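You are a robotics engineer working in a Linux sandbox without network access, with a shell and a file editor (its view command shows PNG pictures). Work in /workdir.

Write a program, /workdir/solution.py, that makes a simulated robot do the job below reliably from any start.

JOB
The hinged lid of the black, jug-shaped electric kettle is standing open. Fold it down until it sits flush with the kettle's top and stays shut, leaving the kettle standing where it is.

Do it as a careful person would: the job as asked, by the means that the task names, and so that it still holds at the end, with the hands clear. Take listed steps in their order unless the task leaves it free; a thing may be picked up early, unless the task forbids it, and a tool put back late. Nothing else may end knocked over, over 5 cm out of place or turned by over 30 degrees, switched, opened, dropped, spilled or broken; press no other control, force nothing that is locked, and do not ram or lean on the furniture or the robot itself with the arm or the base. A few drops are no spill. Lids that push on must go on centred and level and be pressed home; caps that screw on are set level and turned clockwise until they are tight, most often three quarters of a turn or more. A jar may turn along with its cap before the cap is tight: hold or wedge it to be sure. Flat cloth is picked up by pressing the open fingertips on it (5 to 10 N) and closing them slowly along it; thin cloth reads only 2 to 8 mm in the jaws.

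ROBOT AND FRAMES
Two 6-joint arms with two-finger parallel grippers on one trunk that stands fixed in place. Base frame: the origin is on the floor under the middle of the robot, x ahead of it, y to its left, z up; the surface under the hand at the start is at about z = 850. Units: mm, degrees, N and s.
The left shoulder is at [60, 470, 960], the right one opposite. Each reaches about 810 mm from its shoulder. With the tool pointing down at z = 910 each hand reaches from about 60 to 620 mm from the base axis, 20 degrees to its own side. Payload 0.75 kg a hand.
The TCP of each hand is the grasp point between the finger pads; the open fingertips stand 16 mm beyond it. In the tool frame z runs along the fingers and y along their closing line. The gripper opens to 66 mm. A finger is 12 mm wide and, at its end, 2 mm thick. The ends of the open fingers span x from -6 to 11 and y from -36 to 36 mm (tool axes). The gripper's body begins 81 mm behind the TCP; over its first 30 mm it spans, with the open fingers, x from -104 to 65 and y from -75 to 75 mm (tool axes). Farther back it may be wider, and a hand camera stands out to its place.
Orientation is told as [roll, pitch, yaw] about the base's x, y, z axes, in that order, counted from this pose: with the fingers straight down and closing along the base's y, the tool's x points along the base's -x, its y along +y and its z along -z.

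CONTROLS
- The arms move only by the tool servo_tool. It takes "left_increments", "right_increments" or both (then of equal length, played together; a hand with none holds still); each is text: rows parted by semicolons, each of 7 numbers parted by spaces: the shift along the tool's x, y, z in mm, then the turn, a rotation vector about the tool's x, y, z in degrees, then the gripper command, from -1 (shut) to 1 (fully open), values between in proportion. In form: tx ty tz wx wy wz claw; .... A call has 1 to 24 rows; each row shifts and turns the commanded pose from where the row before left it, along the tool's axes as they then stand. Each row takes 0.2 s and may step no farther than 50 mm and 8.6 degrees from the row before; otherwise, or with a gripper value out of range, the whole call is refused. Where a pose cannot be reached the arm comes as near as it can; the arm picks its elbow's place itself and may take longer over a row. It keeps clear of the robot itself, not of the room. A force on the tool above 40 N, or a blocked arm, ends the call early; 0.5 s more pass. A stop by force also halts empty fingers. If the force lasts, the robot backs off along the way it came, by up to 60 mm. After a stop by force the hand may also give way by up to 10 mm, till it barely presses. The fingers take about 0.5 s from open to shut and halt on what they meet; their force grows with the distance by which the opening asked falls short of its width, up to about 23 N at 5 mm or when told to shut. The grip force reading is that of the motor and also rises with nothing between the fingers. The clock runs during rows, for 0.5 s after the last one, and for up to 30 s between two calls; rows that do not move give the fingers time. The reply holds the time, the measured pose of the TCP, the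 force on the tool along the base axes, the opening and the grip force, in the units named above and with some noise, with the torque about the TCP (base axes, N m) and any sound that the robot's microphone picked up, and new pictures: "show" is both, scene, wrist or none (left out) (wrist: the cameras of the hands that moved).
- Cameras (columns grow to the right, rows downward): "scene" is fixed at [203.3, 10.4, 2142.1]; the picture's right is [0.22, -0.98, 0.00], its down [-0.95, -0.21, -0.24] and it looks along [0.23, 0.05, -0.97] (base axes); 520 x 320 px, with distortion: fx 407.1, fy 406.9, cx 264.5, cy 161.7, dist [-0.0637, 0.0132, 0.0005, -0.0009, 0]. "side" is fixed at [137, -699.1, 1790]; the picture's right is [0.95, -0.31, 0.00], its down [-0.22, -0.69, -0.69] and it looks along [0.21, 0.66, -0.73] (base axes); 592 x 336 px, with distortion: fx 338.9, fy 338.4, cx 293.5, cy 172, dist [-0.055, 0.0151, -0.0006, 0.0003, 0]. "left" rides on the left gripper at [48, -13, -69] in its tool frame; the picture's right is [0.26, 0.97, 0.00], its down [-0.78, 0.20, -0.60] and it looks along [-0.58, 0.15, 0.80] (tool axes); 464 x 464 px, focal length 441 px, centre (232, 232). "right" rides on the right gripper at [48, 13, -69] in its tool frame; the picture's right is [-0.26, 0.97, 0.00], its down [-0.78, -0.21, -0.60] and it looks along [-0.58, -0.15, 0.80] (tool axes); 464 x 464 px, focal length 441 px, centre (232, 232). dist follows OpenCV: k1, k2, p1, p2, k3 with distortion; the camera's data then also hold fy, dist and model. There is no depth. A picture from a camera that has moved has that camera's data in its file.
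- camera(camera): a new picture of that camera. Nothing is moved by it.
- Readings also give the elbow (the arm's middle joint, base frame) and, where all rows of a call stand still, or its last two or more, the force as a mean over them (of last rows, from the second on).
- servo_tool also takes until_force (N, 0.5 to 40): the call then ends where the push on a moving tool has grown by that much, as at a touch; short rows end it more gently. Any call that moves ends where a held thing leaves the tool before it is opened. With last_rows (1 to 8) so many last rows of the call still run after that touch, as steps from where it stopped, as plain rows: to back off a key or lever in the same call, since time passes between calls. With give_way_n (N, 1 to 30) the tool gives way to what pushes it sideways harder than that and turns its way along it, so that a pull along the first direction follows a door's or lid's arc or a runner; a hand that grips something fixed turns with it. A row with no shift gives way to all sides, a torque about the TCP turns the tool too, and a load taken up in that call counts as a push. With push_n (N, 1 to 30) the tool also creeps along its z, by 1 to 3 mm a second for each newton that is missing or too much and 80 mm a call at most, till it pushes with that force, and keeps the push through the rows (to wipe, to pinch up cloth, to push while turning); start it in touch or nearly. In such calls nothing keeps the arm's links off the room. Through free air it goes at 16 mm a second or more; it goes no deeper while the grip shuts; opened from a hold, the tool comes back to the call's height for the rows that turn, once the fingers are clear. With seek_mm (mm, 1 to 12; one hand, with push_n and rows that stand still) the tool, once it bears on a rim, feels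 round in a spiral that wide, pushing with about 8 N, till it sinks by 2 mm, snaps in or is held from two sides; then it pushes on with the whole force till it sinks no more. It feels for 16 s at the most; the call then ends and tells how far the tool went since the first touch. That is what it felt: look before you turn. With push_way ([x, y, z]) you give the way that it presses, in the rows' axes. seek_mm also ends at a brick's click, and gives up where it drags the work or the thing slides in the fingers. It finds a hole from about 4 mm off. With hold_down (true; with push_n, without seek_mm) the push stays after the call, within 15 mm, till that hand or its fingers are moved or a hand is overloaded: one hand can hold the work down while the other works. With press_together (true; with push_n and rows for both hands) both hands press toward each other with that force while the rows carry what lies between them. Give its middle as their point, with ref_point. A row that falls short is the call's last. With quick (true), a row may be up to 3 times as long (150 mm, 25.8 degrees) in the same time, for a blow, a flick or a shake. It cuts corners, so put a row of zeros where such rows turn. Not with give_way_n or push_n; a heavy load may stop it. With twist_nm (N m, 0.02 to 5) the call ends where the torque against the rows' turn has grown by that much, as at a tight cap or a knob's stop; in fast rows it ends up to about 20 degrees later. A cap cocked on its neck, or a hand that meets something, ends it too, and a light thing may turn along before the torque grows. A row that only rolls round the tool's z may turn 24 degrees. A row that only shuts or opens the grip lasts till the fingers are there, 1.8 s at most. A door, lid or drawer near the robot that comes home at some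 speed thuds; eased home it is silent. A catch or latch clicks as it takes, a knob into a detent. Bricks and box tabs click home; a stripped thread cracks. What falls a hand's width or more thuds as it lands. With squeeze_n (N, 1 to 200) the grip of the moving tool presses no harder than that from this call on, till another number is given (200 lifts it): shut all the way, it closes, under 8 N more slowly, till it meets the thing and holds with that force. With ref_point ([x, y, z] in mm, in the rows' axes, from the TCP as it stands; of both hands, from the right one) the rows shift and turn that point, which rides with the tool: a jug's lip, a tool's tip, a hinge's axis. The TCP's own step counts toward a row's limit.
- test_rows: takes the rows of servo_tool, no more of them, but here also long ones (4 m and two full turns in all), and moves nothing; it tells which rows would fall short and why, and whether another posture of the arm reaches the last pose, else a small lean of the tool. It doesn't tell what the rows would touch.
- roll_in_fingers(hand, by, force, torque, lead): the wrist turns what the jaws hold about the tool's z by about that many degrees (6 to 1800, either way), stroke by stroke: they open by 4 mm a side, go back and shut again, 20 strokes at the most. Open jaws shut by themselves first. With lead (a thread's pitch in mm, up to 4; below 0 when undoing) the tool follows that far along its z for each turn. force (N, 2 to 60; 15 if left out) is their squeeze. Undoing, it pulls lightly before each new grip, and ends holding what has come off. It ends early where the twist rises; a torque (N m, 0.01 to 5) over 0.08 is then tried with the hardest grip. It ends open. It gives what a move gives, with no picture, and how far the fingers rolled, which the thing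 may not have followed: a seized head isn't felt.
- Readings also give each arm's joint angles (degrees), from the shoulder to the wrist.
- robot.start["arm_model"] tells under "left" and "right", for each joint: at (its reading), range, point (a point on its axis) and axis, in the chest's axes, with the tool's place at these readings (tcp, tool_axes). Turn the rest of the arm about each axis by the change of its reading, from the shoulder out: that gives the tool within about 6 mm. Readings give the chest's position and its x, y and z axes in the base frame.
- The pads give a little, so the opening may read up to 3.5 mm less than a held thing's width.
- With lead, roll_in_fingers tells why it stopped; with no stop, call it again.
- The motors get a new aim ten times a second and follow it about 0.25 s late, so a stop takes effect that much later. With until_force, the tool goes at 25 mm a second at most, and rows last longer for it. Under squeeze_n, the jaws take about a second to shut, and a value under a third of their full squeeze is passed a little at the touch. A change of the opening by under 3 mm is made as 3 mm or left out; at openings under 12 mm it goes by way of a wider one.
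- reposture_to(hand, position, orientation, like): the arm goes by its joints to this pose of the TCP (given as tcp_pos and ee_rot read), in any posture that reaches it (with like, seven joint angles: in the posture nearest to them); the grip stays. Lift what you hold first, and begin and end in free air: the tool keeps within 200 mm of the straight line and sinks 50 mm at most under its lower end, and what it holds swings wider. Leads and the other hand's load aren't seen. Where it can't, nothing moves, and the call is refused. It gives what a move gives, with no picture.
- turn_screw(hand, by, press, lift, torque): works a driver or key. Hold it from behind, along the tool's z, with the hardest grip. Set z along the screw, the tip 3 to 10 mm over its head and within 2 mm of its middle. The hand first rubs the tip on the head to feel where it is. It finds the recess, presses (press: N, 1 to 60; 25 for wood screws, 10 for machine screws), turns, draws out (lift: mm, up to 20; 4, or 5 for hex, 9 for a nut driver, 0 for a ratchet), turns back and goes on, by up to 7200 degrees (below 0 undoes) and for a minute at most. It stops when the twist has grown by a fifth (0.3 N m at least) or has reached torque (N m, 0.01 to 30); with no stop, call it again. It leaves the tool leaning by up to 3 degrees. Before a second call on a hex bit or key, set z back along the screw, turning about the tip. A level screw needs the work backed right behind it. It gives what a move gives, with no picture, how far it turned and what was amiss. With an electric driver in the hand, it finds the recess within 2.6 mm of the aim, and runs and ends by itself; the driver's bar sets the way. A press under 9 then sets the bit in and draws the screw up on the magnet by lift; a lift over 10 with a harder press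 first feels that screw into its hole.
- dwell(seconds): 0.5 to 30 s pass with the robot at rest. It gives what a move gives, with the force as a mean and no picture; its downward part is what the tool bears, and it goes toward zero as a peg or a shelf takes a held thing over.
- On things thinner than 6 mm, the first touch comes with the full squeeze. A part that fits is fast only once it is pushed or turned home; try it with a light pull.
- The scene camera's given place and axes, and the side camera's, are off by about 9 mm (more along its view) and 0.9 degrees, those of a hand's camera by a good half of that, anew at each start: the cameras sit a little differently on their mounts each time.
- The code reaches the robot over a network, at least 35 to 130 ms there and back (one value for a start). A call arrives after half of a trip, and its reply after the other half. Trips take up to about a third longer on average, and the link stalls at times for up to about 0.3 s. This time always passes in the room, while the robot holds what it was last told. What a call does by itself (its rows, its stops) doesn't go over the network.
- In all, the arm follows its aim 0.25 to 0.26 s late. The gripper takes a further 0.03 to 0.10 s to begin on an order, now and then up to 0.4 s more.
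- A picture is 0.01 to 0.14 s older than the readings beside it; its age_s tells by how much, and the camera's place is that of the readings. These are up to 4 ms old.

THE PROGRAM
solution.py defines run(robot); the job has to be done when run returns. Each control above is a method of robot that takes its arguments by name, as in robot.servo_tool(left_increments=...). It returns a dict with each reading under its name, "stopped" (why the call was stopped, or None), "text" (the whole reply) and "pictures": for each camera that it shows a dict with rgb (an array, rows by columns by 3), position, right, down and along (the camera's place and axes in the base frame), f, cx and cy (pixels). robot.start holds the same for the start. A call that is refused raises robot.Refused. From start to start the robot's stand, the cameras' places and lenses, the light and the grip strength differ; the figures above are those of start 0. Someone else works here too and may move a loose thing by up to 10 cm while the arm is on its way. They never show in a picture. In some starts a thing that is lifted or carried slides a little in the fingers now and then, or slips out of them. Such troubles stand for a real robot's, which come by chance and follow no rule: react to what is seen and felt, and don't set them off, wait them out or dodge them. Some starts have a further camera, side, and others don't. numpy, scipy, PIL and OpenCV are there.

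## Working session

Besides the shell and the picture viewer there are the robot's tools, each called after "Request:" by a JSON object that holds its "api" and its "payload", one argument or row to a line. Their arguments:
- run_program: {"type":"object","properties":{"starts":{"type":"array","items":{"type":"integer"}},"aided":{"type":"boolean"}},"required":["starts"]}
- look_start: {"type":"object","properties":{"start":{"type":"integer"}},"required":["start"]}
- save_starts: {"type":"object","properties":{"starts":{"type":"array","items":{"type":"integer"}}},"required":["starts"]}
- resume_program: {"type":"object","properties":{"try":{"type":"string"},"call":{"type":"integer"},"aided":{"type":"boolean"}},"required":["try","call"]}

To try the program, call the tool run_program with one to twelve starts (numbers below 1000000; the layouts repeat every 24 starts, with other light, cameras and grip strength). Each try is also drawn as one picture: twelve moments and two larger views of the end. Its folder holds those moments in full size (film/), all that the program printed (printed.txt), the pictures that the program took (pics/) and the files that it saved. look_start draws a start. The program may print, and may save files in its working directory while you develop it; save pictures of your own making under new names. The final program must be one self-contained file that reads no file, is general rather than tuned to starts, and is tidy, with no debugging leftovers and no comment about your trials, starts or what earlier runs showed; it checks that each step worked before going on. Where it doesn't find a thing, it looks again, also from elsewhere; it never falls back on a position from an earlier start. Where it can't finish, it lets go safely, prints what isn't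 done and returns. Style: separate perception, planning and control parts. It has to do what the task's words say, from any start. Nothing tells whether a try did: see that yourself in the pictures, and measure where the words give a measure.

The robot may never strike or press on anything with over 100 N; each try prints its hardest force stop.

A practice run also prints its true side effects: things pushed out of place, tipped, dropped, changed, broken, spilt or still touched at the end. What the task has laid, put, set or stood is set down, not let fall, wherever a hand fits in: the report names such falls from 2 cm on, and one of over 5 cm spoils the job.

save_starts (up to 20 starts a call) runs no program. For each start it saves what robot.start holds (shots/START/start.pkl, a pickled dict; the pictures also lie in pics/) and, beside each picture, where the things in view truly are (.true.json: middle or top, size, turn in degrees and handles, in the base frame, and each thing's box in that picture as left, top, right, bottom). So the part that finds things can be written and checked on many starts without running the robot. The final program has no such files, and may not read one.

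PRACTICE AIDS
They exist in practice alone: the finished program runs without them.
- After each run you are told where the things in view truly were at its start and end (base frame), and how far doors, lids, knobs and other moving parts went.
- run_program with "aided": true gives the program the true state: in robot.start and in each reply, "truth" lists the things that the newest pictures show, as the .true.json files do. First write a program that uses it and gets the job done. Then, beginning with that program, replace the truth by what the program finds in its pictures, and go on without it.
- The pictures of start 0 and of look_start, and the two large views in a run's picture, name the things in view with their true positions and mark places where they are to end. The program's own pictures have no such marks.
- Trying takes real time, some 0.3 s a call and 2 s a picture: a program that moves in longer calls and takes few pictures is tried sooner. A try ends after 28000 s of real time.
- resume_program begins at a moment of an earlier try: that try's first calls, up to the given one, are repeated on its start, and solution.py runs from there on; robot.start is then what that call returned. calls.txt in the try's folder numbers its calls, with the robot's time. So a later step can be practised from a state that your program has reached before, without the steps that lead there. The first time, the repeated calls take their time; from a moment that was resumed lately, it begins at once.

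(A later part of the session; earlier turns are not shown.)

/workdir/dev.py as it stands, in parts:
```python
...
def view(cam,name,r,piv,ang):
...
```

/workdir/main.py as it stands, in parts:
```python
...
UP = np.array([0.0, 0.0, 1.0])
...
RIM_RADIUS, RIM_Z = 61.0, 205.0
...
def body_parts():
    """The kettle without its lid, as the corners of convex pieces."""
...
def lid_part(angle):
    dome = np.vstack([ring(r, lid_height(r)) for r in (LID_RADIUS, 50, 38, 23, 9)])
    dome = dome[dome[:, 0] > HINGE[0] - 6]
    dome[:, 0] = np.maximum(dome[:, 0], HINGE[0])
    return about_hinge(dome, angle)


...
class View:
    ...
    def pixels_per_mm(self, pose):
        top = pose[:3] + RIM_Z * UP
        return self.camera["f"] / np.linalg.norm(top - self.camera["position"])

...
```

View /workdir/v/a.png

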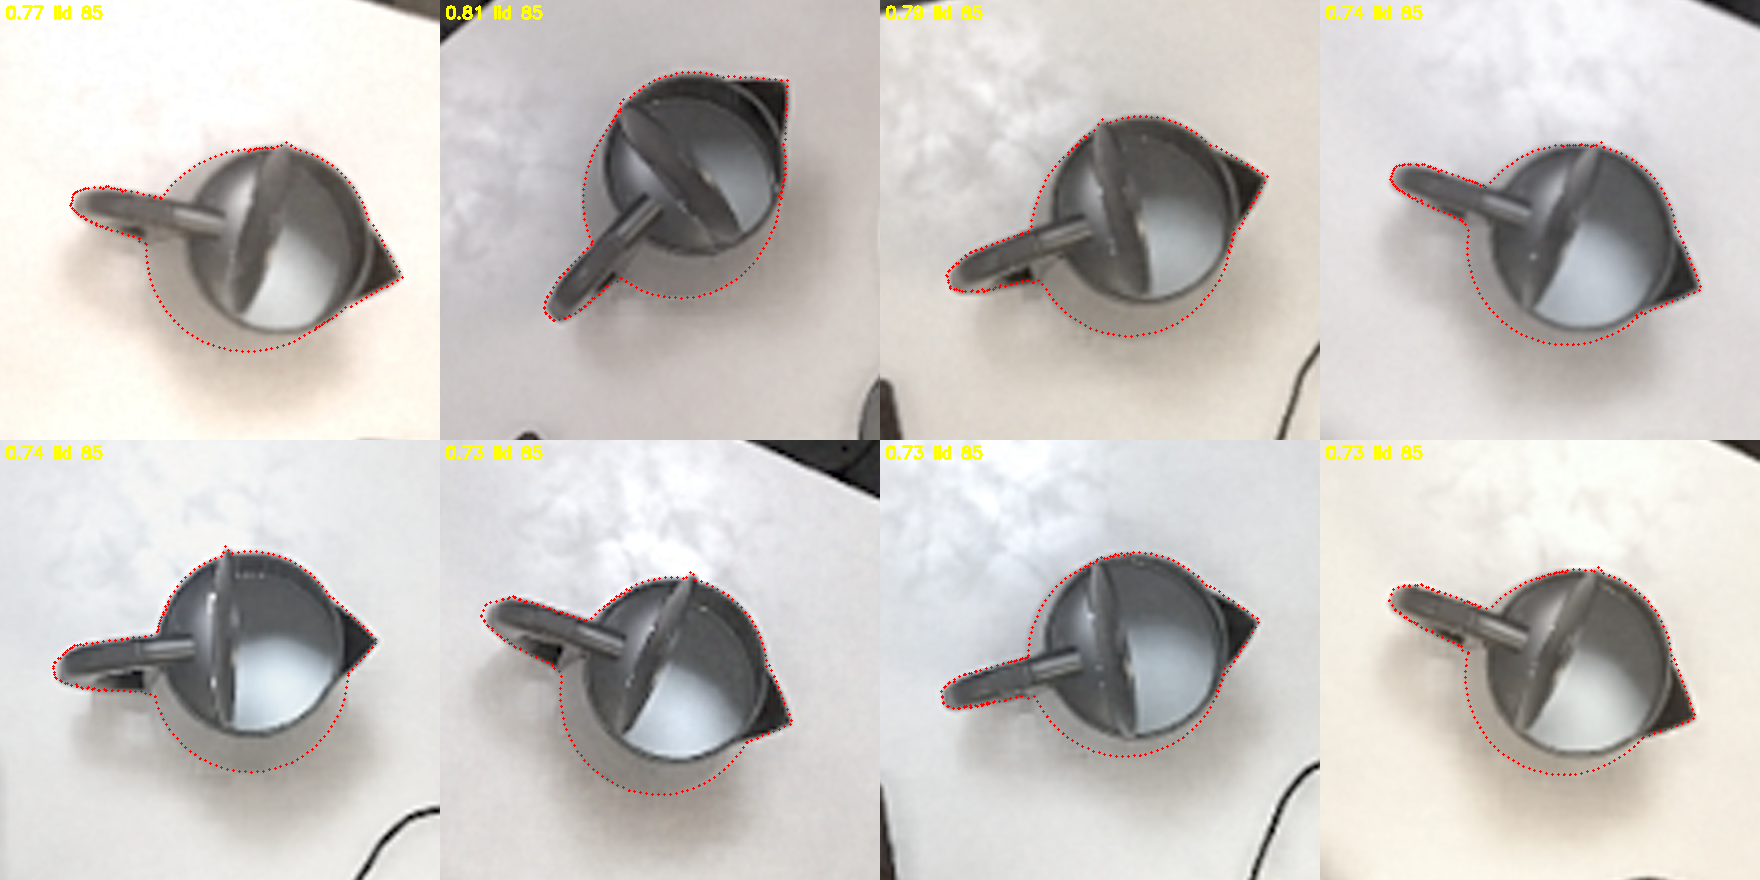

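```bash
cd /workdir && ls && wc -l main.py && cat main.py
```

```text
ba.pkl
ba.py
dbg.py
dev.py
lib0.py
main.py
pics
runs
shots
solution.py
start0
t1.py
t2.py
t3.py
util.py
v
633 main.py
"""Fold down the lid of the electric kettle and press it until its catch takes.

The kettle is found by fitting a model of its outline to pictures, first those of the fixed
cameras, then those of the working hand. One hand folds the lid over from behind with shut
fingertips, and the hand on the spout's side presses its front edge home. The catch's click and a
close look at the seam tell whether it is shut.

Units: mm, degrees, N. Kettle frame: origin under the jug's axis, x toward the spout, z up.
"""
from dataclasses import dataclass, replace
from functools import lru_cache

import cv2
import numpy as np
from scipy.ndimage import map_coordinates
from scipy.spatial.transform import Rotation

UP = np.array([0.0, 0.0, 1.0])
COUNTER_Z = 850.0
TOOL_DOWN = np.diag([-1.0, 1.0, -1.0])
FINGERTIP = np.array([0.0, 0.0, 16.0])


class GiveUp(Exception):
    """The job can't be finished; the message says why."""


def turn(axes, degrees):
    return Rotation.from_euler(axes, degrees, degrees=True).as_matrix()


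def tool_pose(reading, side):
    """The TCP and the tool's axes (as columns) in a reading."""
    return np.array(reading[f"{side}_tcp_pos"]), turn("xyz", reading[f"{side}_ee_rot"]) @ TOOL_DOWN


# ------------------------------------------------------------------------------------------------
# The kettle's shape
# ------------------------------------------------------------------------------------------------

BODY_PROFILE = ((75.5, 0), (75.5, 12), (73.5, 60), (67.5, 130), (60.3, 199))    # radius, height
RIM_RADIUS, RIM_Z = 61.0, 205.0
LID_RADIUS, LID_EDGE_Z, LID_RISE = 58.5, 205.5, 7.0
HINGE = np.array([-24.0, 0.0, 212.0])
SPOUT = np.array([[84, 0, 206], [56, 29, 203], [56, -29, 203], [63, 0, 147]], float)
HANDLE_OUTER = ((-55, 216), (-90, 205), (-123, 189), (-138, 127), (-130, 78), (-121, 49), (-79, 5))
HANDLE_INNER = ((-25, 201), (-66, 180), (-100, 172), (-110, 125), (-103, 89), (-98, 64), (-75, 39))
HANDLE_SPINE = ((-81, 18), (-65, 190), (-50, 190), (-50, 18))
HANDLE_HALF_WIDTH, HANDLE_SKEW = 9.5, 3.5
LID_OPEN, LID_DOWN = 85.0, 2.0


def ring(radius, z):
    angles = np.radians(np.arange(0, 360, 7.5))
    return np.column_stack([radius * np.cos(angles), radius * np.sin(angles), np.full(48, z)])


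def lid_height(radius):
    return LID_EDGE_Z + LID_RISE * (1 - (radius / LID_RADIUS) ** 2)


def about_hinge(points, angle):
    """Where points of the shut lid are once it has been opened by this angle."""
    return (np.asarray(points, float) - HINGE) @ turn("y", -angle).T + HINGE


@lru_cache(maxsize=None)
def body_parts():
    """The kettle without its lid, as the corners of convex pieces."""
    dome = np.vstack([ring(r, lid_height(r)) for r in (LID_RADIUS, 45, 30)])
    parts = [np.vstack([ring(*level) for level in BODY_PROFILE]),
             np.vstack([ring(RIM_RADIUS, RIM_Z - 3), ring(RIM_RADIUS, RIM_Z)]),
             dome[dome[:, 0] <= HINGE[0]], SPOUT]
    octagon = [(t, s * w) for t, w in ((0, 0.5), (0.25, 1), (0.75, 1), (1, 0.5)) for s in (-1, 1)]
    sections = [np.array([[xo + t * (xi - xo), w * HANDLE_HALF_WIDTH, zo + t * (zi - zo)]
                          for t, w in octagon])
                for (xo, zo), (xi, zi) in zip(HANDLE_OUTER, HANDLE_INNER)]
    handle = [np.vstack(pair) for pair in zip(sections, sections[1:])]
    handle.append(np.array([[x, y, z] for x, z in HANDLE_SPINE for y in (-12.0, 12.0)]))
    return parts + [piece @ turn("z", HANDLE_SKEW).T for piece in handle]


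@lru_cache(maxsize=None)
def lid_part(angle):
    dome = np.vstack([ring(r, lid_height(r)) for r in (LID_RADIUS, 50, 38, 23, 9)])
    dome = dome[dome[:, 0] > HINGE[0] - 6]
    dome[:, 0] = np.maximum(dome[:, 0], HINGE[0])
    return about_hinge(dome, angle)


@dataclass(frozen=True)
class Kettle:
    """An estimate of the kettle.

    pose holds x, y, z and yaw, then the rotation vector by which the camera that saw it is turned
    from its readings. support is the share of its outline that was found in the picture.
    """
    pose: np.ndarray
    lid: float
    support: float = 0.0

    def place(self, points):
        """Points of the kettle frame in the base frame."""
        return np.asarray(points, float) @ turn("z", self.pose[3]).T + self.pose[:3]


# ------------------------------------------------------------------------------------------------
# Perception
# ------------------------------------------------------------------------------------------------

MIN_SUPPORT = 0.55
LID_ANGLES = (LID_OPEN, 65.0, 45.0, LID_DOWN)
SEARCH_REACH = 120.0
FIXED_CAMERA_SPREAD = np.array([30, 30, 8, 20, 0.05, 0.05, 0.05])
HAND_CAMERA_SPREAD = np.array([40, 40, 6, 20, 4, 4, 3])
TRACKING_SPREAD = np.array([10, 10, 5, 5, 1.5, 1.5, 1.5])
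OPEN_FINGER = np.array([[x, y, 22] for x in (-12, 17) for y in (27, 42)]
                       + [[x, y, -38] for x in (-34, 36) for y in (27, 60)], float)


class View:
    """One picture with its camera. With a side, it is that hand's, taken with open fingers."""

    def __init__(self, reading, name):
        self.camera = reading["pictures"][name]
        self.brightness = self.camera["rgb"].astype(np.float32).mean(axis=2)
        self.shade = cv2.GaussianBlur(np.log(self.brightness + 12), (0, 0), 0.7)
        self.clear = np.zeros(self.shade.shape, np.uint8)
        self.clear[4:-4, 4:-4] = 1
        self.pivot, self.spread = self.camera["position"], FIXED_CAMERA_SPREAD
        if name in ("left", "right"):
            self.pivot, axes = tool_pose(reading, name)
            self.spread = HAND_CAMERA_SPREAD
            for mirror in (1, -1):
                corners = self.project(self.pivot + (OPEN_FINGER * [1, mirror, 1]) @ axes.T)
                cv2.fillConvexPoly(self.clear, cv2.convexHull(corners.astype(np.int32)), 0)

    def project(self, points):
        cam = self.camera
        ray = points - cam["position"]
        depth = np.maximum(ray @ cam["along"], 1.0)
        x, y = ray @ cam["right"] / depth, ray @ cam["down"] / depth
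        if "dist" in cam:
            k1, k2, p1, p2, k3 = cam["dist"]
            r2 = np.minimum(x * x + y * y, 2.0)
            radial = 1 + r2 * (k1 + r2 * (k2 + r2 * k3))
            x, y = (x * radial + 2 * p1 * x * y + p2 * (r2 + 2 * x * x),
                    y * radial + 2 * p2 * x * y + p1 * (r2 + 2 * y * y))
        return np.stack([cam["cx"] + cam["f"] * x, cam["cy"] + cam.get("fy", cam["f"]) * y], -1)

    def apparent(self, points, pose):
        """Where points of the kettle seem to be, given the camera's error of orientation."""
        error = Rotation.from_rotvec(pose[4:], degrees=True).as_matrix()
        return (points @ turn("z", pose[3]).T + pose[:3] - self.pivot) @ error + self.pivot

    def pixels(self, points, pose):
        return self.project(self.apparent(points, pose))

    def pixels_per_mm(self, pose):
        top = pose[:3] + RIM_Z * UP
        return self.camera["f"] / np.linalg.norm(top - self.camera["position"])

    def shows(self, pixels):
        return sample(self.clear, pixels, order=0) > 0


def sample(image, pixels, order=1):
    return map_coordinates(image, [pixels[..., 1] - 0.5, pixels[..., 0] - 0.5], order=order,
                           mode="nearest")


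def outline(view, pose, lid, spacing=4.0):
    """Points of the kettle that form its silhouette, with their outward normals in the picture."""
    step = spacing * view.pixels_per_mm(pose)
    points, pixels, normals, hulls = [], [], [], []
    for part in body_parts() + [lid_part(lid)]:
        flat = view.pixels(part, pose)
        order = cv2.convexHull(flat.astype(np.float32), returnPoints=False).ravel()
        corners, starts = part[order], flat[order]
        sides = np.roll(starts, -1, axis=0) - starts
        lengths = np.linalg.norm(sides, axis=1) + 1e-9
        outward = sides[:, ::-1] * [1, -1] / lengths[:, None]
        run = np.concatenate([[0], np.cumsum(lengths)])
        stations = np.linspace(0, run[-1], min(int(run[-1] / step), 300) + 1, endpoint=False)
        side = np.searchsorted(run, stations, "right") - 1
        share = ((stations - run[side]) / lengths[side])[:, None]
        points.append(corners[side] + share * (np.roll(corners, -1, axis=0) - corners)[side])
        pixels.append(starts[side] + share * sides[side])
        normals.append(outward[side])
        hulls.append((outward, (outward * starts).sum(axis=1)))
    points, pixels, normals = map(np.vstack, (points, pixels, normals))
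    beyond = pixels + 0.5 * normals
    free = np.all([(beyond @ outward.T > offsets).any(axis=1) for outward, offsets in hulls], 0)
    return points[free], normals[free]


def find_edges(view, pixels, normals, reach):
    """Offset and contrast of the best dark-to-bright step along each normal."""
    offsets = np.arange(-reach - 1, reach + 1.1, 0.5)
    shade = sample(view.shade, pixels[:, None] + normals[:, None] * offsets[:, None])
    offsets, contrast = offsets[2:-2], shade[:, 4:] - shade[:, :-4]
    best = (contrast * np.exp(-0.5 * (offsets / reach) ** 2)).argmax(axis=1)
    rise = np.maximum(np.exp(shade[:, 4:]) - np.exp(shade[:, :-4]), 0)
    weights = rise ** 2 * (abs(np.arange(len(offsets)) - best[:, None]) <= 4) + 1e-12
    return weights @ offsets / weights.sum(axis=1), contrast[np.arange(len(best)), best]


def fit_outline(view, guess, spread, reaches=(20, 14, 10, 7, 5, 4, 3)):
    """Move the guess until its outline lies on edges, looking ever less far (mm) for them."""
    pose, support = guess.pose.copy(), 0.0
    for reach in reaches:
        scale = view.pixels_per_mm(pose)
        points, normals = outline(view, pose, guess.lid)
        shown = view.shows(view.pixels(points, pose))
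        if shown.sum() < 25:
            return replace(guess, support=0.0)
        points, normals = points[shown], normals[shown]
        pixels, reach_px = view.pixels(points, pose), max(reach * scale, 2.5)
        offsets, contrast = find_edges(view, pixels, normals, reach_px)
        edges = pixels + normals * offsets[:, None]

        def misfit(trial):
            return ((view.pixels(points, trial) - edges) * normals).sum(axis=1)

        slopes = np.column_stack([(misfit(pose + 0.01 * d) + offsets) / 0.01 for d in np.eye(7)])
        width = max(reach_px / 4, 0.8)
        for _ in range(3):
            error = misfit(pose)
            weight = np.clip(contrast / 0.3, 0, 1) / (4 * (width ** 2 + error ** 2))
            pose -= np.linalg.solve(slopes.T @ (slopes * weight[:, None]) + np.diag(spread ** -2.0),
                                    slopes.T @ (weight * error) + (pose - guess.pose) / spread ** 2)
        found = (abs(misfit(pose)) < max(1.2 * scale, 1.0)) & (contrast > 0.12)
        support = found.sum() / max(len(found), 0.4 * len(shown))
    return Kettle(pose, guess.lid, support)


def rough_matches(view, centre, lid):
    """(score, kettle) for the best standing place round a centre (x, y), for each yaw."""
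    steps = np.arange(-SEARCH_REACH, SEARCH_REACH + 1, 12.0)
    shifts = np.array([[x, y, 0] for x in steps for y in steps])
    matches = []
    for yaw in range(-180, 180, 20):
        pose = np.array([*centre, COUNTER_Z, yaw, 0, 0, 0], float)
        points, normals = outline(view, pose, lid, spacing=8.0)
        pixels = view.project(view.apparent(points, pose) + shifts[:, None])
        across = normals * 8 * view.pixels_per_mm(pose)
        contrast = sample(view.shade, pixels + across, 0) - sample(view.shade, pixels - across, 0)
        shown = view.shows(pixels)
        scores = ((np.clip(contrast, -0.5, 0.5) * shown).sum(axis=1)
                  / np.maximum(shown.sum(axis=1), 0.7 * len(points)))
        pose[:3] += shifts[scores.argmax()]
        matches.append((scores.max(), Kettle(pose, lid)))
    return matches


def search(view, centres):
    """The kettle, if it stands near one of the centres (x, y), else None."""
    centres = [c for c in centres if view.shows(view.project(
        np.array([[c[0] + dx, c[1] + dy, COUNTER_Z + RIM_Z / 2]
                  for dx in (-SEARCH_REACH, 0, SEARCH_REACH)
                  for dy in (-SEARCH_REACH, 0, SEARCH_REACH)]))).any()]
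    fits = []
    for lid in (LID_OPEN, LID_DOWN):
        matches = [match for centre in centres for match in rough_matches(view, centre, lid)]
        matches.sort(key=lambda match: -match[0])
        fits += [fit_outline(view, kettle, view.spread) for _, kettle in matches[:5]]
    if not fits:
        return None
    best = max(fits, key=lambda kettle: kettle.support)
    best = max((fit_outline(view, replace(best, lid=lid), view.spread, (5, 4, 3))
                for lid in LID_ANGLES), key=lambda kettle: kettle.support)
    return best if best.support >= MIN_SUPPORT else None


def track(view, kettle):
    """The kettle measured anew where it was last seen, or None if it isn't there."""
    fit = fit_outline(view, kettle, TRACKING_SPREAD, (10, 7, 5, 4, 3, 3))
    return fit if fit.support >= MIN_SUPPORT else None


def seam_width(view, kettle):
    return None


# ------------------------------------------------------------------------------------------------
# Planning
# ------------------------------------------------------------------------------------------------

CAMERA_UP_ROLL = {"left": -162.0, "right": 162.0}
LOOK_LEAN = 68.0
FAR_LOOK, NEAR_LOOK = 380.0, 270.0
FOLD_RADIUS, FOLD_ANGLES = 62.0, (125, 110, 95, 80, 65, 50, 38)
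PRESS_SPOTS = (44.0, 38.0, 49.0)
HOVER = 45.0
FINGER_CORNER = np.array([-5.0, 0.0, 0.0])
HAND_BOXES = (((-104, -75, -150), (65, 75, -81)), ((-28, -20, -81), (30, 20, -40)))
MIN_CLEARANCE = 6.0


@dataclass(frozen=True)
class Posture:
    """The fingertips' place, the tool's outward lean from straight down, and its roll."""
    tip: np.ndarray
    lean: float
    roll: float

    def shifted(self, by):
        return replace(self, tip=self.tip + by)


class ArmGeometry:
    """An arm whose tool is kept in the upright plane through its shoulder."""

    def __init__(self, start, side):
        model = start["arm_model"][side]
        shoulder, elbow, wrist = (np.array(model["point"][joint]) for joint in (1, 3, 5))
        self.side, self.roll = side, CAMERA_UP_ROLL[side]
        self.shoulder = np.array(start["chest position"]) + shoulder @ np.array(start["chest axes"])
        self.length = np.linalg.norm(elbow - shoulder) + np.linalg.norm(wrist - elbow)
        self.hand_length = np.linalg.norm(model["tcp"] - wrist) + FINGERTIP[2]
        tcp, axes = tool_pose(start, side)
        self.home = Posture(tcp + axes @ FINGERTIP, 0.0, 0.0)
        self.lens = (start["pictures"][side]["position"] - tcp) @ axes - FINGERTIP
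        self.gaze = start["pictures"][side]["along"] @ axes

    def bearing(self, point):
        return np.degrees(np.arctan2(*(point - self.shoulder)[1::-1]))

    def axes(self, posture):
        heading = turn("ZY", [self.bearing(posture.tip), -posture.lean])
        return heading @ TOOL_DOWN @ turn("z", posture.roll)

    def stretch(self, posture):
        """How far the arm is stretched out: 1 with a straight elbow."""
        wrist = posture.tip - self.hand_length * self.axes(posture)[:, 2]
        return np.linalg.norm(wrist - self.shoulder) / self.length

    def clearance(self, posture, obstacles):
        """The least distance from the hand, but for its fingertips, to any of the points."""
        local = (obstacles - posture.tip) @ self.axes(posture) + FINGERTIP
        return min(np.linalg.norm(local - np.clip(local, low, high), axis=1).min()
                   for low, high in HAND_BOXES)


def plan_look(arm, foot, distance):
    """A posture in which the hand's camera looks down at a kettle standing on foot."""
    posture = Posture(foot + (RIM_Z - 15) * UP, LOOK_LEAN, arm.roll)
    posture = posture.shifted(-arm.axes(posture) @ (arm.lens + distance * arm.gaze))
    inward = turn("z", arm.bearing(posture.tip)) @ [-10.0, 0, 0]
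    for _ in range(40):
        if arm.stretch(posture) > 0.96:
            posture = posture.shifted(inward)
    return posture


def fold_path(kettle):
    """Fingertip places: down behind the lid, then over along its arc."""
    arc = [about_hinge(HINGE + [FOLD_RADIUS, 0, 0], angle) for angle in FOLD_ANGLES]
    return kettle.place([arc[0] + 55 * UP] + arc)


def press_path(kettle, spot):
    """Fingertip places: above the lid's front, and on it."""
    on_lid = np.array([spot, 0, lid_height(spot)])
    return kettle.place([on_lid + HOVER * UP, on_lid])


def plan_stroke(arms, kettle, path, heading):
    """The arm and the postures that follow a path best, or None if no arm can.

    Preferred are a bent elbow, a steep tool, room round the hand, and an arm that points along
    the heading.
    """
    rungs = [ring(radius, z) for radius, z in ((20, 212), (40, 209), (62, 180), (65, 155))]
    obstacles = kettle.place(np.vstack(body_parts() + rungs))
    options = []
    for arm in arms:
        for lean in range(24, 76, 2):
            postures = [Posture(point, lean, arm.roll) for point in path]
            postures = [p.shifted(-arm.axes(p) @ FINGER_CORNER) for p in postures]
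            stretch = max(arm.stretch(p) for p in postures)
            clearance = min(arm.clearance(p, obstacles) for p in postures)
            if stretch < 0.99 and clearance > MIN_CLEARANCE:
                cost = (lean + 600 * max(stretch - 0.89, 0) + max(20 - clearance, 0)
                        - 25 * np.cos(np.radians(arm.bearing(path[-1]) - heading)))
                options.append((cost, arm.side, postures))
    return min(options, key=lambda option: option[0])[1:] if options else None


def plan_next(arms, kettle, presses):
    """The hand and the postures for folding the lid or, once it is down, for pressing it."""
    if kettle.lid > LID_DOWN:
        plan = plan_stroke(arms, kettle, fold_path(kettle), kettle.pose[3])
    else:
        path = press_path(kettle, PRESS_SPOTS[presses % len(PRESS_SPOTS)])
        plan = plan_stroke(arms, kettle, path, kettle.pose[3] + 180)
    if plan is None:
        raise GiveUp("neither hand can get at the lid")
    return plan


# ------------------------------------------------------------------------------------------------
# Control
# ------------------------------------------------------------------------------------------------

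OPEN, SHUT = 1.0, -1.0
TRAVEL_STEP, CLOSE_STEP, TOUCH_STEP = 35.0, 14.0, 6.0    # mm a row
TURN_STEP, ROWS_PER_CALL = 7.5, 24
MAX_PRESS_FORCE, MAX_PRESS_DEPTH = 37.5, 96.0
MAX_SLIP = 12.0


class Hand:
    """Moves one arm through postures and keeps track of the pose that it was last told."""

    def __init__(self, robot, side):
        self.robot, self.side = robot, side
        self.arm = ArmGeometry(robot.start, side)
        self.reading = robot.start
        self.told = tool_pose(robot.start, side)
        self.posture, self.grip = self.arm.home, OPEN
        self.parked = True

    @property
    def tip(self):
        tcp, axes = tool_pose(self.reading, self.side)
        return tcp + axes @ FINGERTIP

    @property
    def force(self):
        return np.linalg.norm(self.reading[f"{self.side}_wrist_force"])

    def move(self, postures, step=TRAVEL_STEP, rest=0):
        """Go through the postures, then stand for rest rows. False if the arm was stopped."""
        way = []
        for a, b in zip([self.posture, *postures], postures):
            swing = np.hypot(b.lean - a.lean, abs(b.roll - a.roll) + abs(
                self.arm.bearing(b.tip) - self.arm.bearing(a.tip)))
            count = int(np.ceil(max(np.linalg.norm(b.tip - a.tip) / step, swing / TURN_STEP, 1)))
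            way += [Posture(a.tip + t * (b.tip - a.tip), a.lean + t * (b.lean - a.lean),
                            a.roll + t * (b.roll - a.roll)) for t in np.arange(1, count + 1) / count]
        way += [way[-1]] * rest
        self.parked = False
        rows = [row for posture in way for row in self._rows_to(posture)]
        for first in range(0, len(rows), ROWS_PER_CALL):
            text = ";".join(rows[first:first + ROWS_PER_CALL])
            self.reading = self.robot.servo_tool(**{f"{self.side}_increments": text})
            if self.reading["stopped"]:
                self._resume_from_reading()
                return False
        return True

    def _rows_to(self, posture):
        """Rows, each within the tool's limits, from the pose last told to a posture."""
        (tcp, axes), goal_axes = self.told, self.arm.axes(posture)
        goal = posture.tip - goal_axes @ FINGERTIP
        swing = Rotation.from_matrix(axes.T @ goal_axes).as_rotvec(degrees=True)
        count = int(np.ceil(max(np.linalg.norm(goal - tcp) / 48, np.linalg.norm(swing) / 8.4, 1)))
        rows = []
        for _ in range(count):
            numbers = [*((goal - tcp) / count @ axes), *(swing / count), self.grip]
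            rows.append(" ".join(f"{number:.3f}" for number in numbers))
            axes = axes @ Rotation.from_rotvec(swing / count, degrees=True).as_matrix()
        self.told, self.posture = (goal, goal_axes), posture
        return rows

    def _resume_from_reading(self):
        self.told = tool_pose(self.reading, self.side)
        local = turn("z", self.arm.bearing(self.tip)).T @ self.told[1]
        lean = np.degrees(np.arctan2(local[0, 2], -local[2, 2]))
        rolled = (turn("y", -lean) @ TOOL_DOWN).T @ local
        roll = np.degrees(np.arctan2(rolled[1, 0], rolled[0, 0]))
        self.posture = Posture(self.tip, lean, roll)

    def set_grip(self, grip):
        if grip != self.grip:
            self.grip = grip
            self.move([self.posture], rest=3)

    def rise(self, z):
        """Go straight up to a height, leaning the tool further out where the arm is too short."""
        goal = self.posture.shifted(max(z - self.posture.tip[2], 0) * UP)
        while self.arm.stretch(goal) > 0.97 and goal.lean < 90:
            goal = replace(goal, lean=goal.lean + 2)
        return self.move([goal], CLOSE_STEP)

    def picture(self):
        self.set_grip(OPEN)
        return View(self.robot.camera(camera=self.side), self.side)

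    def view_from(self, posture, step=TRAVEL_STEP):
        if not self.move([posture], step, rest=1):
            raise GiveUp(f"the {self.side} arm was stopped on its way")
        return self.picture()

    def fold(self, postures):
        """Sweep the shut fingertips along the lid's arc, and lift them off again."""
        self.set_grip(SHUT)
        if self.move(postures[:2], CLOSE_STEP):
            self.move(postures[2:], TOUCH_STEP)
        self.rise(postures[0].tip[2])

    def press(self, above, on_lid):
        """Bear down on the lid, ever harder, until it clicks. Returns whether it did."""
        self.set_grip(SHUT)
        near = on_lid.shifted(18 * UP)
        clicked = False
        if self.move([above, near], TOUCH_STEP):
            aim = on_lid.shifted((near.tip - self.tip) * [1, 1, 0])
            for depth in np.arange(0, MAX_PRESS_DEPTH, TOUCH_STEP):
                moved = self.move([aim.shifted(-depth * UP)], TOUCH_STEP)
                clicked = "click" in str(self.reading.get("heard"))
                off = self.tip - on_lid.tip
                slipped = max(np.linalg.norm(off[:2]), -off[2]) > MAX_SLIP
                if clicked or slipped or not moved or self.force > MAX_PRESS_FORCE:
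                    break
        self.rise(above.tip[2] + 25)
        return clicked

    def park(self):
        if not self.parked:
            self.rise(self.arm.home.tip[2] + 40)
            self.grip = OPEN
            self.parked = self.move([self.arm.home])


# ------------------------------------------------------------------------------------------------
# The job
# ------------------------------------------------------------------------------------------------

COUNTER_CELLS = [(x, y) for x in (420, 660) for y in range(-480, 481, 240)]
MAX_ROUNDS, MAX_PRESSES = 12, 4
MOVED = 25.0
SHUT_SEAM = 1.0


class LidJob:
    def __init__(self, robot):
        self.robot = robot
        self.hands = {side: Hand(robot, side) for side in ("left", "right")}
        self.arms = [hand.arm for hand in self.hands.values()]

    def take(self, side):
        """One hand, once the other is out of its way."""
        for hand in self.hands.values():
            if hand.side != side:
                hand.park()
        return self.hands[side]

    def park(self):
        for hand in self.hands.values():
            hand.park()

    def find_kettle(self):
        """Search the counter with the fixed cameras and, failing that, with those of the hands."""
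        self.park()
        for name in ("scene", "side", "scene"):
            if name in self.robot.start["pictures"]:
                kettle = search(View(self.robot.camera(camera=name), name), COUNTER_CELLS)
                if kettle:
                    return kettle
        for side, sign in (("right", -1), ("left", 1)):
            hand = self.take(side)
            for x, y in ((540, 240), (480, 0), (620, 0)):
                foot = np.array([x, sign * y, COUNTER_Z])
                view = hand.view_from(plan_look(hand.arm, foot, FAR_LOOK))
                kettle = search(view, [foot[:2]])
                if kettle:
                    return kettle
        raise GiveUp("the kettle wasn't found")

    def inspect(self, hand, kettle):
        """Look at the kettle from close by. Returns it (None if it is lost) and the view."""
        distances = [FAR_LOOK, NEAR_LOOK] if hand.parked else [NEAR_LOOK]
        view = None
        for _ in range(5):
            distance = distances.pop(0)
            view = hand.view_from(plan_look(hand.arm, kettle.pose[:3], distance))
            seen = search(view, [kettle.pose[:2]])
            if seen is None:
                if distance == FAR_LOOK:
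                    break
                distances = [FAR_LOOK, NEAR_LOOK]
                continue
            shift, kettle = np.linalg.norm(seen.pose[:2] - kettle.pose[:2]), seen
            if distance == NEAR_LOOK and shift < MOVED:
                return kettle, view
            distances = [NEAR_LOOK]
        return None, view

    def press_home(self, hand, kettle, above, presses):
        """Take aim from right above the lid and press. Returns whether it clicked, or None."""
        kettle = track(hand.view_from(above, CLOSE_STEP), kettle)
        if kettle is None:
            hand.rise(above.tip[2] + 25)
            return None
        return hand.press(*plan_next([hand.arm], kettle, presses)[1])

    def shut_lid(self):
        kettle, hand = self.find_kettle(), None
        presses, clicked = 0, False
        for _ in range(MAX_ROUNDS):
            hand = hand or self.take(plan_next(self.arms, kettle, presses)[0])
            kettle, view = self.inspect(hand, kettle)
            if kettle is None:
                kettle, hand = self.find_kettle(), None
                continue
            if presses and kettle.lid == LID_DOWN:
                seam = seam_width(view, kettle)
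                if clicked if seam is None else seam < SHUT_SEAM:
                    return
            if presses == MAX_PRESSES:
                break
            side, postures = plan_next(self.arms, kettle, presses)
            if side != hand.side:
                hand = self.take(side)
            elif kettle.lid > LID_DOWN:
                hand.fold(postures)
            else:
                outcome = self.press_home(hand, kettle, postures[0], presses)
                if outcome is not None:
                    presses, clicked = presses + 1, outcome
        raise GiveUp("its catch didn't take" if presses else "it couldn't be folded and pressed")


def run(robot):
    job = LidJob(robot)
    try:
        job.shut_lid()
        print("Done: the kettle's lid is shut.")
    except (GiveUp, robot.Refused) as reason:
        print(f"Not done: the kettle's lid isn't known to be shut, as {reason}.")
    job.park()
```

```bash
cd /workdir && cat util.py dbg.py t2.py t3.py; ls runs shots
```

```text
import pickle, json, numpy as np, cv2, os
def load(s):
    return pickle.load(open(f'shots/{s}/start.pkl','rb'))
def truth(s):
    out={}
    for c in ['left','right','side','scene']:
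        p=f'shots/{s}/pics/000_{c}.true.json'
        if os.path.exists(p):
            for t in json.load(open(p))['things']: out[t['name']]=t
    return out
def sheet(ims, cols, path):
    h=max(i.shape[0] for i in ims); w=max(i.shape[1] for i in ims)
    rows=(len(ims)+cols-1)//cols
    S=np.zeros((rows*h,cols*w,3),np.uint8)
    for k,i in enumerate(ims):
        S[k//cols*h:k//cols*h+i.shape[0],k%cols*w:k%cols*w+i.shape[1]]=i
    cv2.imwrite(path,S[...,::-1])
def project(cam,P):
    P=np.asarray(P,float)-cam['position']
    z=P@cam['along']; x=P@cam['right']/z; y=P@cam['down']/z
    if 'dist' in cam:
        k1,k2,p1,p2,k3=cam['dist']; r2=x*x+y*y; k=1+r2*(k1+r2*(k2+r2*k3))
        x,y=x*k+2*p1*x*y+p2*(r2+2*x*x), y*k+p1*(r2+2*y*y)+2*p2*x*y
    return np.stack([cam['cx']+cam['f']*x, cam['cy']+cam.get('fy',cam['f'])*y],-1)
def crop(im,c,h,z,gamma=0.6):
    M=np.array([[z,0,z*(h-c[0])],[0,z,z*(h-c[1])]],float)
    o=cv2.warpAffine(im,M,(int(2*h*z),int(2*h*z)),flags=cv2.INTER_CUBIC)
    return (255*(o/255.)**gamma).astype(np.uint8)
from util import *
import main as M
def overlay(view,k,z=1,c=None,h=None,col=(255,0,0)):
    im=view.camera['rgb']
    if c is None: c=np.array(im.shape[1::-1])/2; h=im.shape[0]/2
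    o=crop(im,c-.5,h,z,.7)
    if view.spread is M.HAND_CAMERA_SPREAD and z==1: o[view.clear==0]=o[view.clear==0]*.7+np.array([0,0,60])
    if k is not None:
        P,N=M.outline(view,k.pose,k.lid); U=view.pixels(P,k.pose); ok=view.shows(U)
        for u in U[ok]: cv2.circle(o,tuple(np.round(((u-c+h)*z-.5)*8).astype(int)),8,col,-1,shift=3)
        cv2.putText(o,'%.2f lid %d'%(k.support,k.lid),(5,18),0,.55,(255,255,0),2)
    return o
import time,sys
from util import *
import main as M
for name in ('scene','side'):
    E=[]
    for s in sorted(int(x) for x in os.listdir('shots')):
        d=load(s); l=truth(s)['kettle lid']; t=time.time()
        k=M.search(M.View(d,name),M.COUNTER_CELLS)
        tr=np.array([l['pivot'][0],l['pivot'][1]+24,847,90])
        if k is None: print(name,s,None); continue
        e=k.pose[:4]-tr; E.append([*e,k.support,k.lid])
        if abs(e[:2]).max()>30 or k.support<.75 or abs(e[3])>8 or k.lid!=85: print(name,s,e.round(1),k.lid,round(k.support,2),round(time.time()-t,1))
    print(np.mean(E,0).round(2),np.std(E,0).round(2),time.time()-t)
from dbg import *
ims=[]
for s in (3,21,23,5,17,20,10,8):
    d=load(s); l=truth(s)['kettle lid']; v=M.View(d,'scene')
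    tr=np.array([l['pivot'][0],l['pivot'][1]+24,847,90,0,0,0.])
    k=M.fit_outline(v,M.Kettle(tr,85.),v.spread)
    ims.append(overlay(v,k,4,v.pixels(np.array([[-25,0,150.]]),tr)[0],55))
    m=[x for c in M.COUNTER_CELLS for x in M.rough_matches(v,c,85.)]; m.sort(key=lambda x:-x[0])
    print(s,[(round(float(a),2),b.pose[[0,1,3]].astype(int).tolist()) for a,b in m[:8]])
sheet(ims,4,'v/a.png')
runs:
003_start0
004_start0
005_start0
006_start1
006_start2
006_start3
006_start4
006_start5
006_start6
006_start7
006_start8

shots:
0
1
10
100
1003
1004
1005
101
102
11
12
13
14
15
16
17
18
19
2
20
21
22
23
3
4
5
50007
6
7
777778
8
9
```

```bash
cd /workdir && python t3.py
```

```text
3 [(0.26, [504, 84, 100]), (0.25, [648, -204, 80]), (0.25, [696, -216, -180]), (0.24, [732, -216, -140]), (0.24, [648, -216, 60]), (0.23, [732, -216, 40]), (0.23, [540, 60, 80]), (0.23, [648, -204, -160])]
21 [(0.31, [492, 36, 100]), (0.28, [780, 48, 100]), (0.26, [636, -252, -140]), (0.26, [516, 12, -80]), (0.25, [504, 12, -100]), (0.25, [504, 12, -20]), (0.25, [780, 48, 120]), (0.25, [780, 48, -80])]
23 [(0.3, [504, 24, 100]), (0.28, [648, -348, 60]), (0.26, [660, -264, 80]), (0.24, [648, -264, -140]), (0.24, [660, -372, -60]), (0.24, [660, -516, 60]), (0.23, [660, -264, -160]), (0.23, [660, -264, -40])]
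5 [(0.29, [636, -576, -120]), (0.28, [636, -516, 60]), (0.27, [504, 24, 100]), (0.26, [636, -600, -80]), (0.26, [636, -600, -60]), (0.25, [636, -492, 80]), (0.24, [516, 12, -40]), (0.24, [540, 24, 80])]
17 [(0.25, [684, -276, 100]), (0.25, [684, -276, -40]), (0.25, [492, 0, 100]), (0.24, [636, -276, 60]), (0.22, [528, 0, 80]), (0.22, [636, -384, 60]), (0.22, [636, -288, -140]), (0.21, [636, -276, 80])]
20 [(0.26, [648, -276, 60]), (0.25, [540, -12, 80]), (0.24, [504, 0, 100]), (0.24, [648, -372, 60]), (0.21, [648, -264, -160]), (0.21, [648, -276, 120]), (0.21, [648, -276, 80]), (0.21, [648, -300, -140])]
10 [(0.27, [732, -276, -40]), (0.25, [564, 12, 0]), (0.25, [684, -348, 60]), (0.25, [564, 12, -20]), (0.25, [552, 0, 100]), (0.24, [564, 12, -180]), (0.24, [564, 12, -100]), (0.24, [564, 12, -60])]
8 [(0.29, [504, 0, 100]), (0.25, [780, 36, -20]), (0.25, [636, -264, 60]), (0.24, [624, -588, -120]), (0.23, [624, -588, 120]), (0.23, [516, 0, -80]), (0.23, [624, -588, -80]), (0.23, [636, -576, 60])]
```

View /workdir/v/a.png

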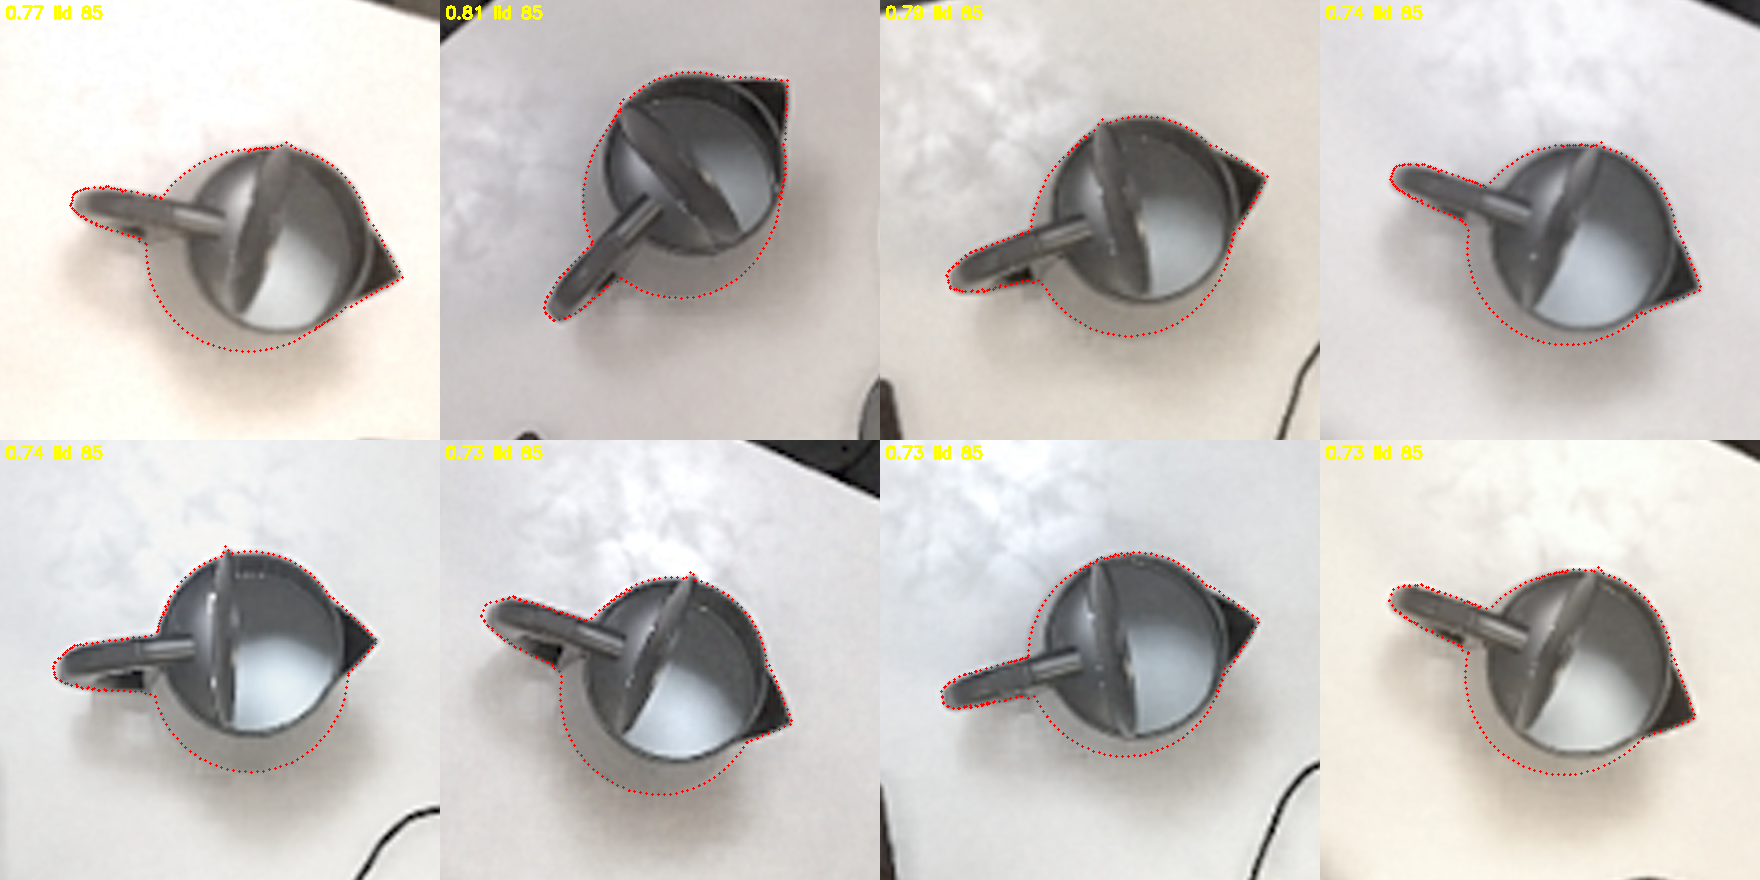

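```bash
cd /workdir && python - <<'E'
import re
s=open('main.py').read()
s=s.replace('''    """The kettle without its lid, as the corners of convex pieces."""''','''    """The kettle without its lid, as the corners of convex pieces. The first is its flank."""''')
s=s.replace('''    step = spacing * view.pixels_per_mm(pose)
    points, pixels, normals, hulls = [], [], [], []
    for part in body_parts() + [lid_part(lid)]:
''','''    step = spacing * view.pixels_per_mm(pose)
    parts = body_parts() + [lid_part(lid)]
    if view.elevation(pose) > MIRROR_ELEVATION:
        parts = parts[1:]
    points, pixels, normals, hulls = [], [], [], []
    for part in parts:
''')
s=s.replace('''    def shows(self, pixels):''','''    def elevation(self, pose):
        ray = self.camera["position"] - pose[:3] - RIM_Z * UP
        return np.degrees(np.arctan2(ray[2], np.linalg.norm(ray[:2])))

    def shows(self, pixels):''')
s=s.replace('''SEARCH_REACH = 120.0
''','''SEARCH_REACH = 120.0
MIRROR_ELEVATION = 62.0    # from steeper above, the glossy flank mirrors the counter
''')
s=s.replace("for yaw in range(-180, 180, 20):","for yaw in range(-180, 180, 12):")
open('main.py','w').write(s)
E
python t3.py; python t2.py
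```

```text
3 [(0.34, [528, 60, 84]), (0.26, [516, 60, 96]), (0.24, [612, -528, -84]), (0.24, [528, 60, -84]), (0.23, [612, 432, 84]), (0.23, [300, -60, -72]), (0.23, [312, 36, 60]), (0.22, [540, 72, 84])]
21 [(0.4, [516, 12, 84]), (0.39, [504, 12, 96]), (0.35, [756, 12, 96]), (0.33, [756, 24, 168]), (0.3, [756, 24, 156]), (0.3, [756, 12, 108]), (0.3, [756, 24, 120]), (0.29, [756, 24, 144])]
23 [(0.37, [528, 0, 84]), (0.32, [516, 0, 96]), (0.3, [648, -240, 60]), (0.26, [312, -108, -72]), (0.25, [528, 0, -84]), (0.24, [312, -96, -60]), (0.23, [312, 12, 60]), (0.23, [540, 24, 84])]
5 [(0.4, [528, 0, 84]), (0.31, [516, 0, 96]), (0.26, [624, -516, 120]), (0.26, [300, 36, 60]), (0.24, [300, -36, -96]), (0.24, [528, 0, -84]), (0.24, [300, -84, -72]), (0.24, [720, -240, -168])]
17 [(0.28, [516, 0, 84]), (0.25, [696, -276, 96]), (0.24, [300, -24, 60]), (0.24, [636, -228, 60]), (0.23, [624, 24, -24]), (0.22, [624, 24, 36]), (0.21, [312, -60, -60]), (0.21, [600, -384, -84])]
20 [(0.27, [540, -12, 84]), (0.26, [648, -372, 60]), (0.25, [540, -12, 84]), (0.24, [648, -228, 60]), (0.23, [528, -12, 96]), (0.23, [324, 36, 60]), (0.23, [732, -252, -168]), (0.23, [636, 252, 84])]
10 [(0.36, [576, 0, 84]), (0.3, [564, 0, 96]), (0.26, [312, -48, -108]), (0.26, [312, -24, -60]), (0.25, [312, -24, 108]), (0.25, [684, -348, 60]), (0.25, [672, -444, 72]), (0.24, [300, 24, -120])]
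8 [(0.31, [516, 0, 84]), (0.27, [504, -12, 96]), (0.27, [636, -600, 108]), (0.26, [624, -516, 120]), (0.26, [636, -516, 60]), (0.24, [516, 0, -84]), (0.24, [624, -444, 72]), (0.23, [636, -240, 60])]
scene 0 [8.2 4.7 1.6 1.2] 2.0 0.81 4.7
scene 1 [ 4.  -3.5  9.3 -0.5] 45.0 0.87 5.1
scene 2 [-2.2 10.3 -8.4  0.5] 45.0 0.88 4.7
scene 3 [ 6.5  9.9  2.7 -0.5] 45.0 0.89 5.2
scene 4 [10.4 -4.9 17.9 -0.3] 65.0 0.91 4.9
scene 5 [ 3.   3.   3.6 -0.9] 45.0 0.92 5.2
scene 6 [ 4.3  5.1 -4.6 -0.4] 45.0 0.94 4.5
scene 7 [-3.8  2.8 10.4 -0.6] 45.0 0.94 5.0
scene 8 [-5.  -2.6  9.9  0.4] 45.0 0.95 4.8
scene 10 [-3.  -2.5  6.9  0.6] 45.0 0.95 4.5
scene 11 [12.3 16.5 18.4  0.4] 45.0 0.94 4.1
scene 12 [13.2 -0.6 -6.6 -0.1] 45.0 0.95 4.8
scene 13 [ 8.9 12.6  1.9  0.3] 2.0 0.69 5.4
scene 14 [ 6.9 -0.   0.5  1.6] 2.0 0.84 5.3
scene 16 [ 1.5 -3.2  1.7  0. ] 45.0 0.91 5.0
scene 17 [-4.7 -3.6  0.9 -0.6] 2.0 0.93 4.7
scene 18 [13.5 -8.3  4.7  0.5] 45.0 0.91 5.0
scene 19 [-3.   7.7 -9.8  0.4] 65.0 0.95 5.1
scene 21 [-10.5  11.2  -1.9   0.2] 45.0 0.91 5.2
scene 23 [ 5.4  0.4 10.5  0.8] 45.0 0.92 5.0
scene 101 [-4.2  3.9  9.3 -1.4] 45.0 0.86 5.6
scene 102 [ -6.5  -8.4 -15.2   0.2] 45.0 0.93 5.1
scene 1003 [27.9 11.4  3.3  1.4] 2.0 0.8 5.0
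scene 1005 [-5.   2.4  3.   1. ] 2.0 0.73 5.3
scene 50007 [17.8 -3.7 10.5 -0.2] 45.0 0.91 5.3
scene 777778 [18.2 21.8  4.3  0. ] 2.0 0.69 5.4
[ 3.66  1.96  2.47  0.2   0.89 44.34] [ 8.83  7.96  7.58  0.72  0.07 27.  ] 5.4307639598846436
side 12 [  11.2   -8.7    9.5 -139.6] 2.0 0.81 4.5
side 15 [  12.4   -9.7   -5.2 -132.5] 2.0 0.7 5.7
side 16 [  22.3   -9.2  -12.2 -145.4] 2.0 0.71 5.8
side 102 [  -2.    -6.3    4.9 -142.1] 2.0 0.75 5.7
[  4.7    4.41  -4.54 -17.27   0.9   74.62] [ 7.7  11.14  5.72 46.38  0.08 27.45] 6.020320415496826
```

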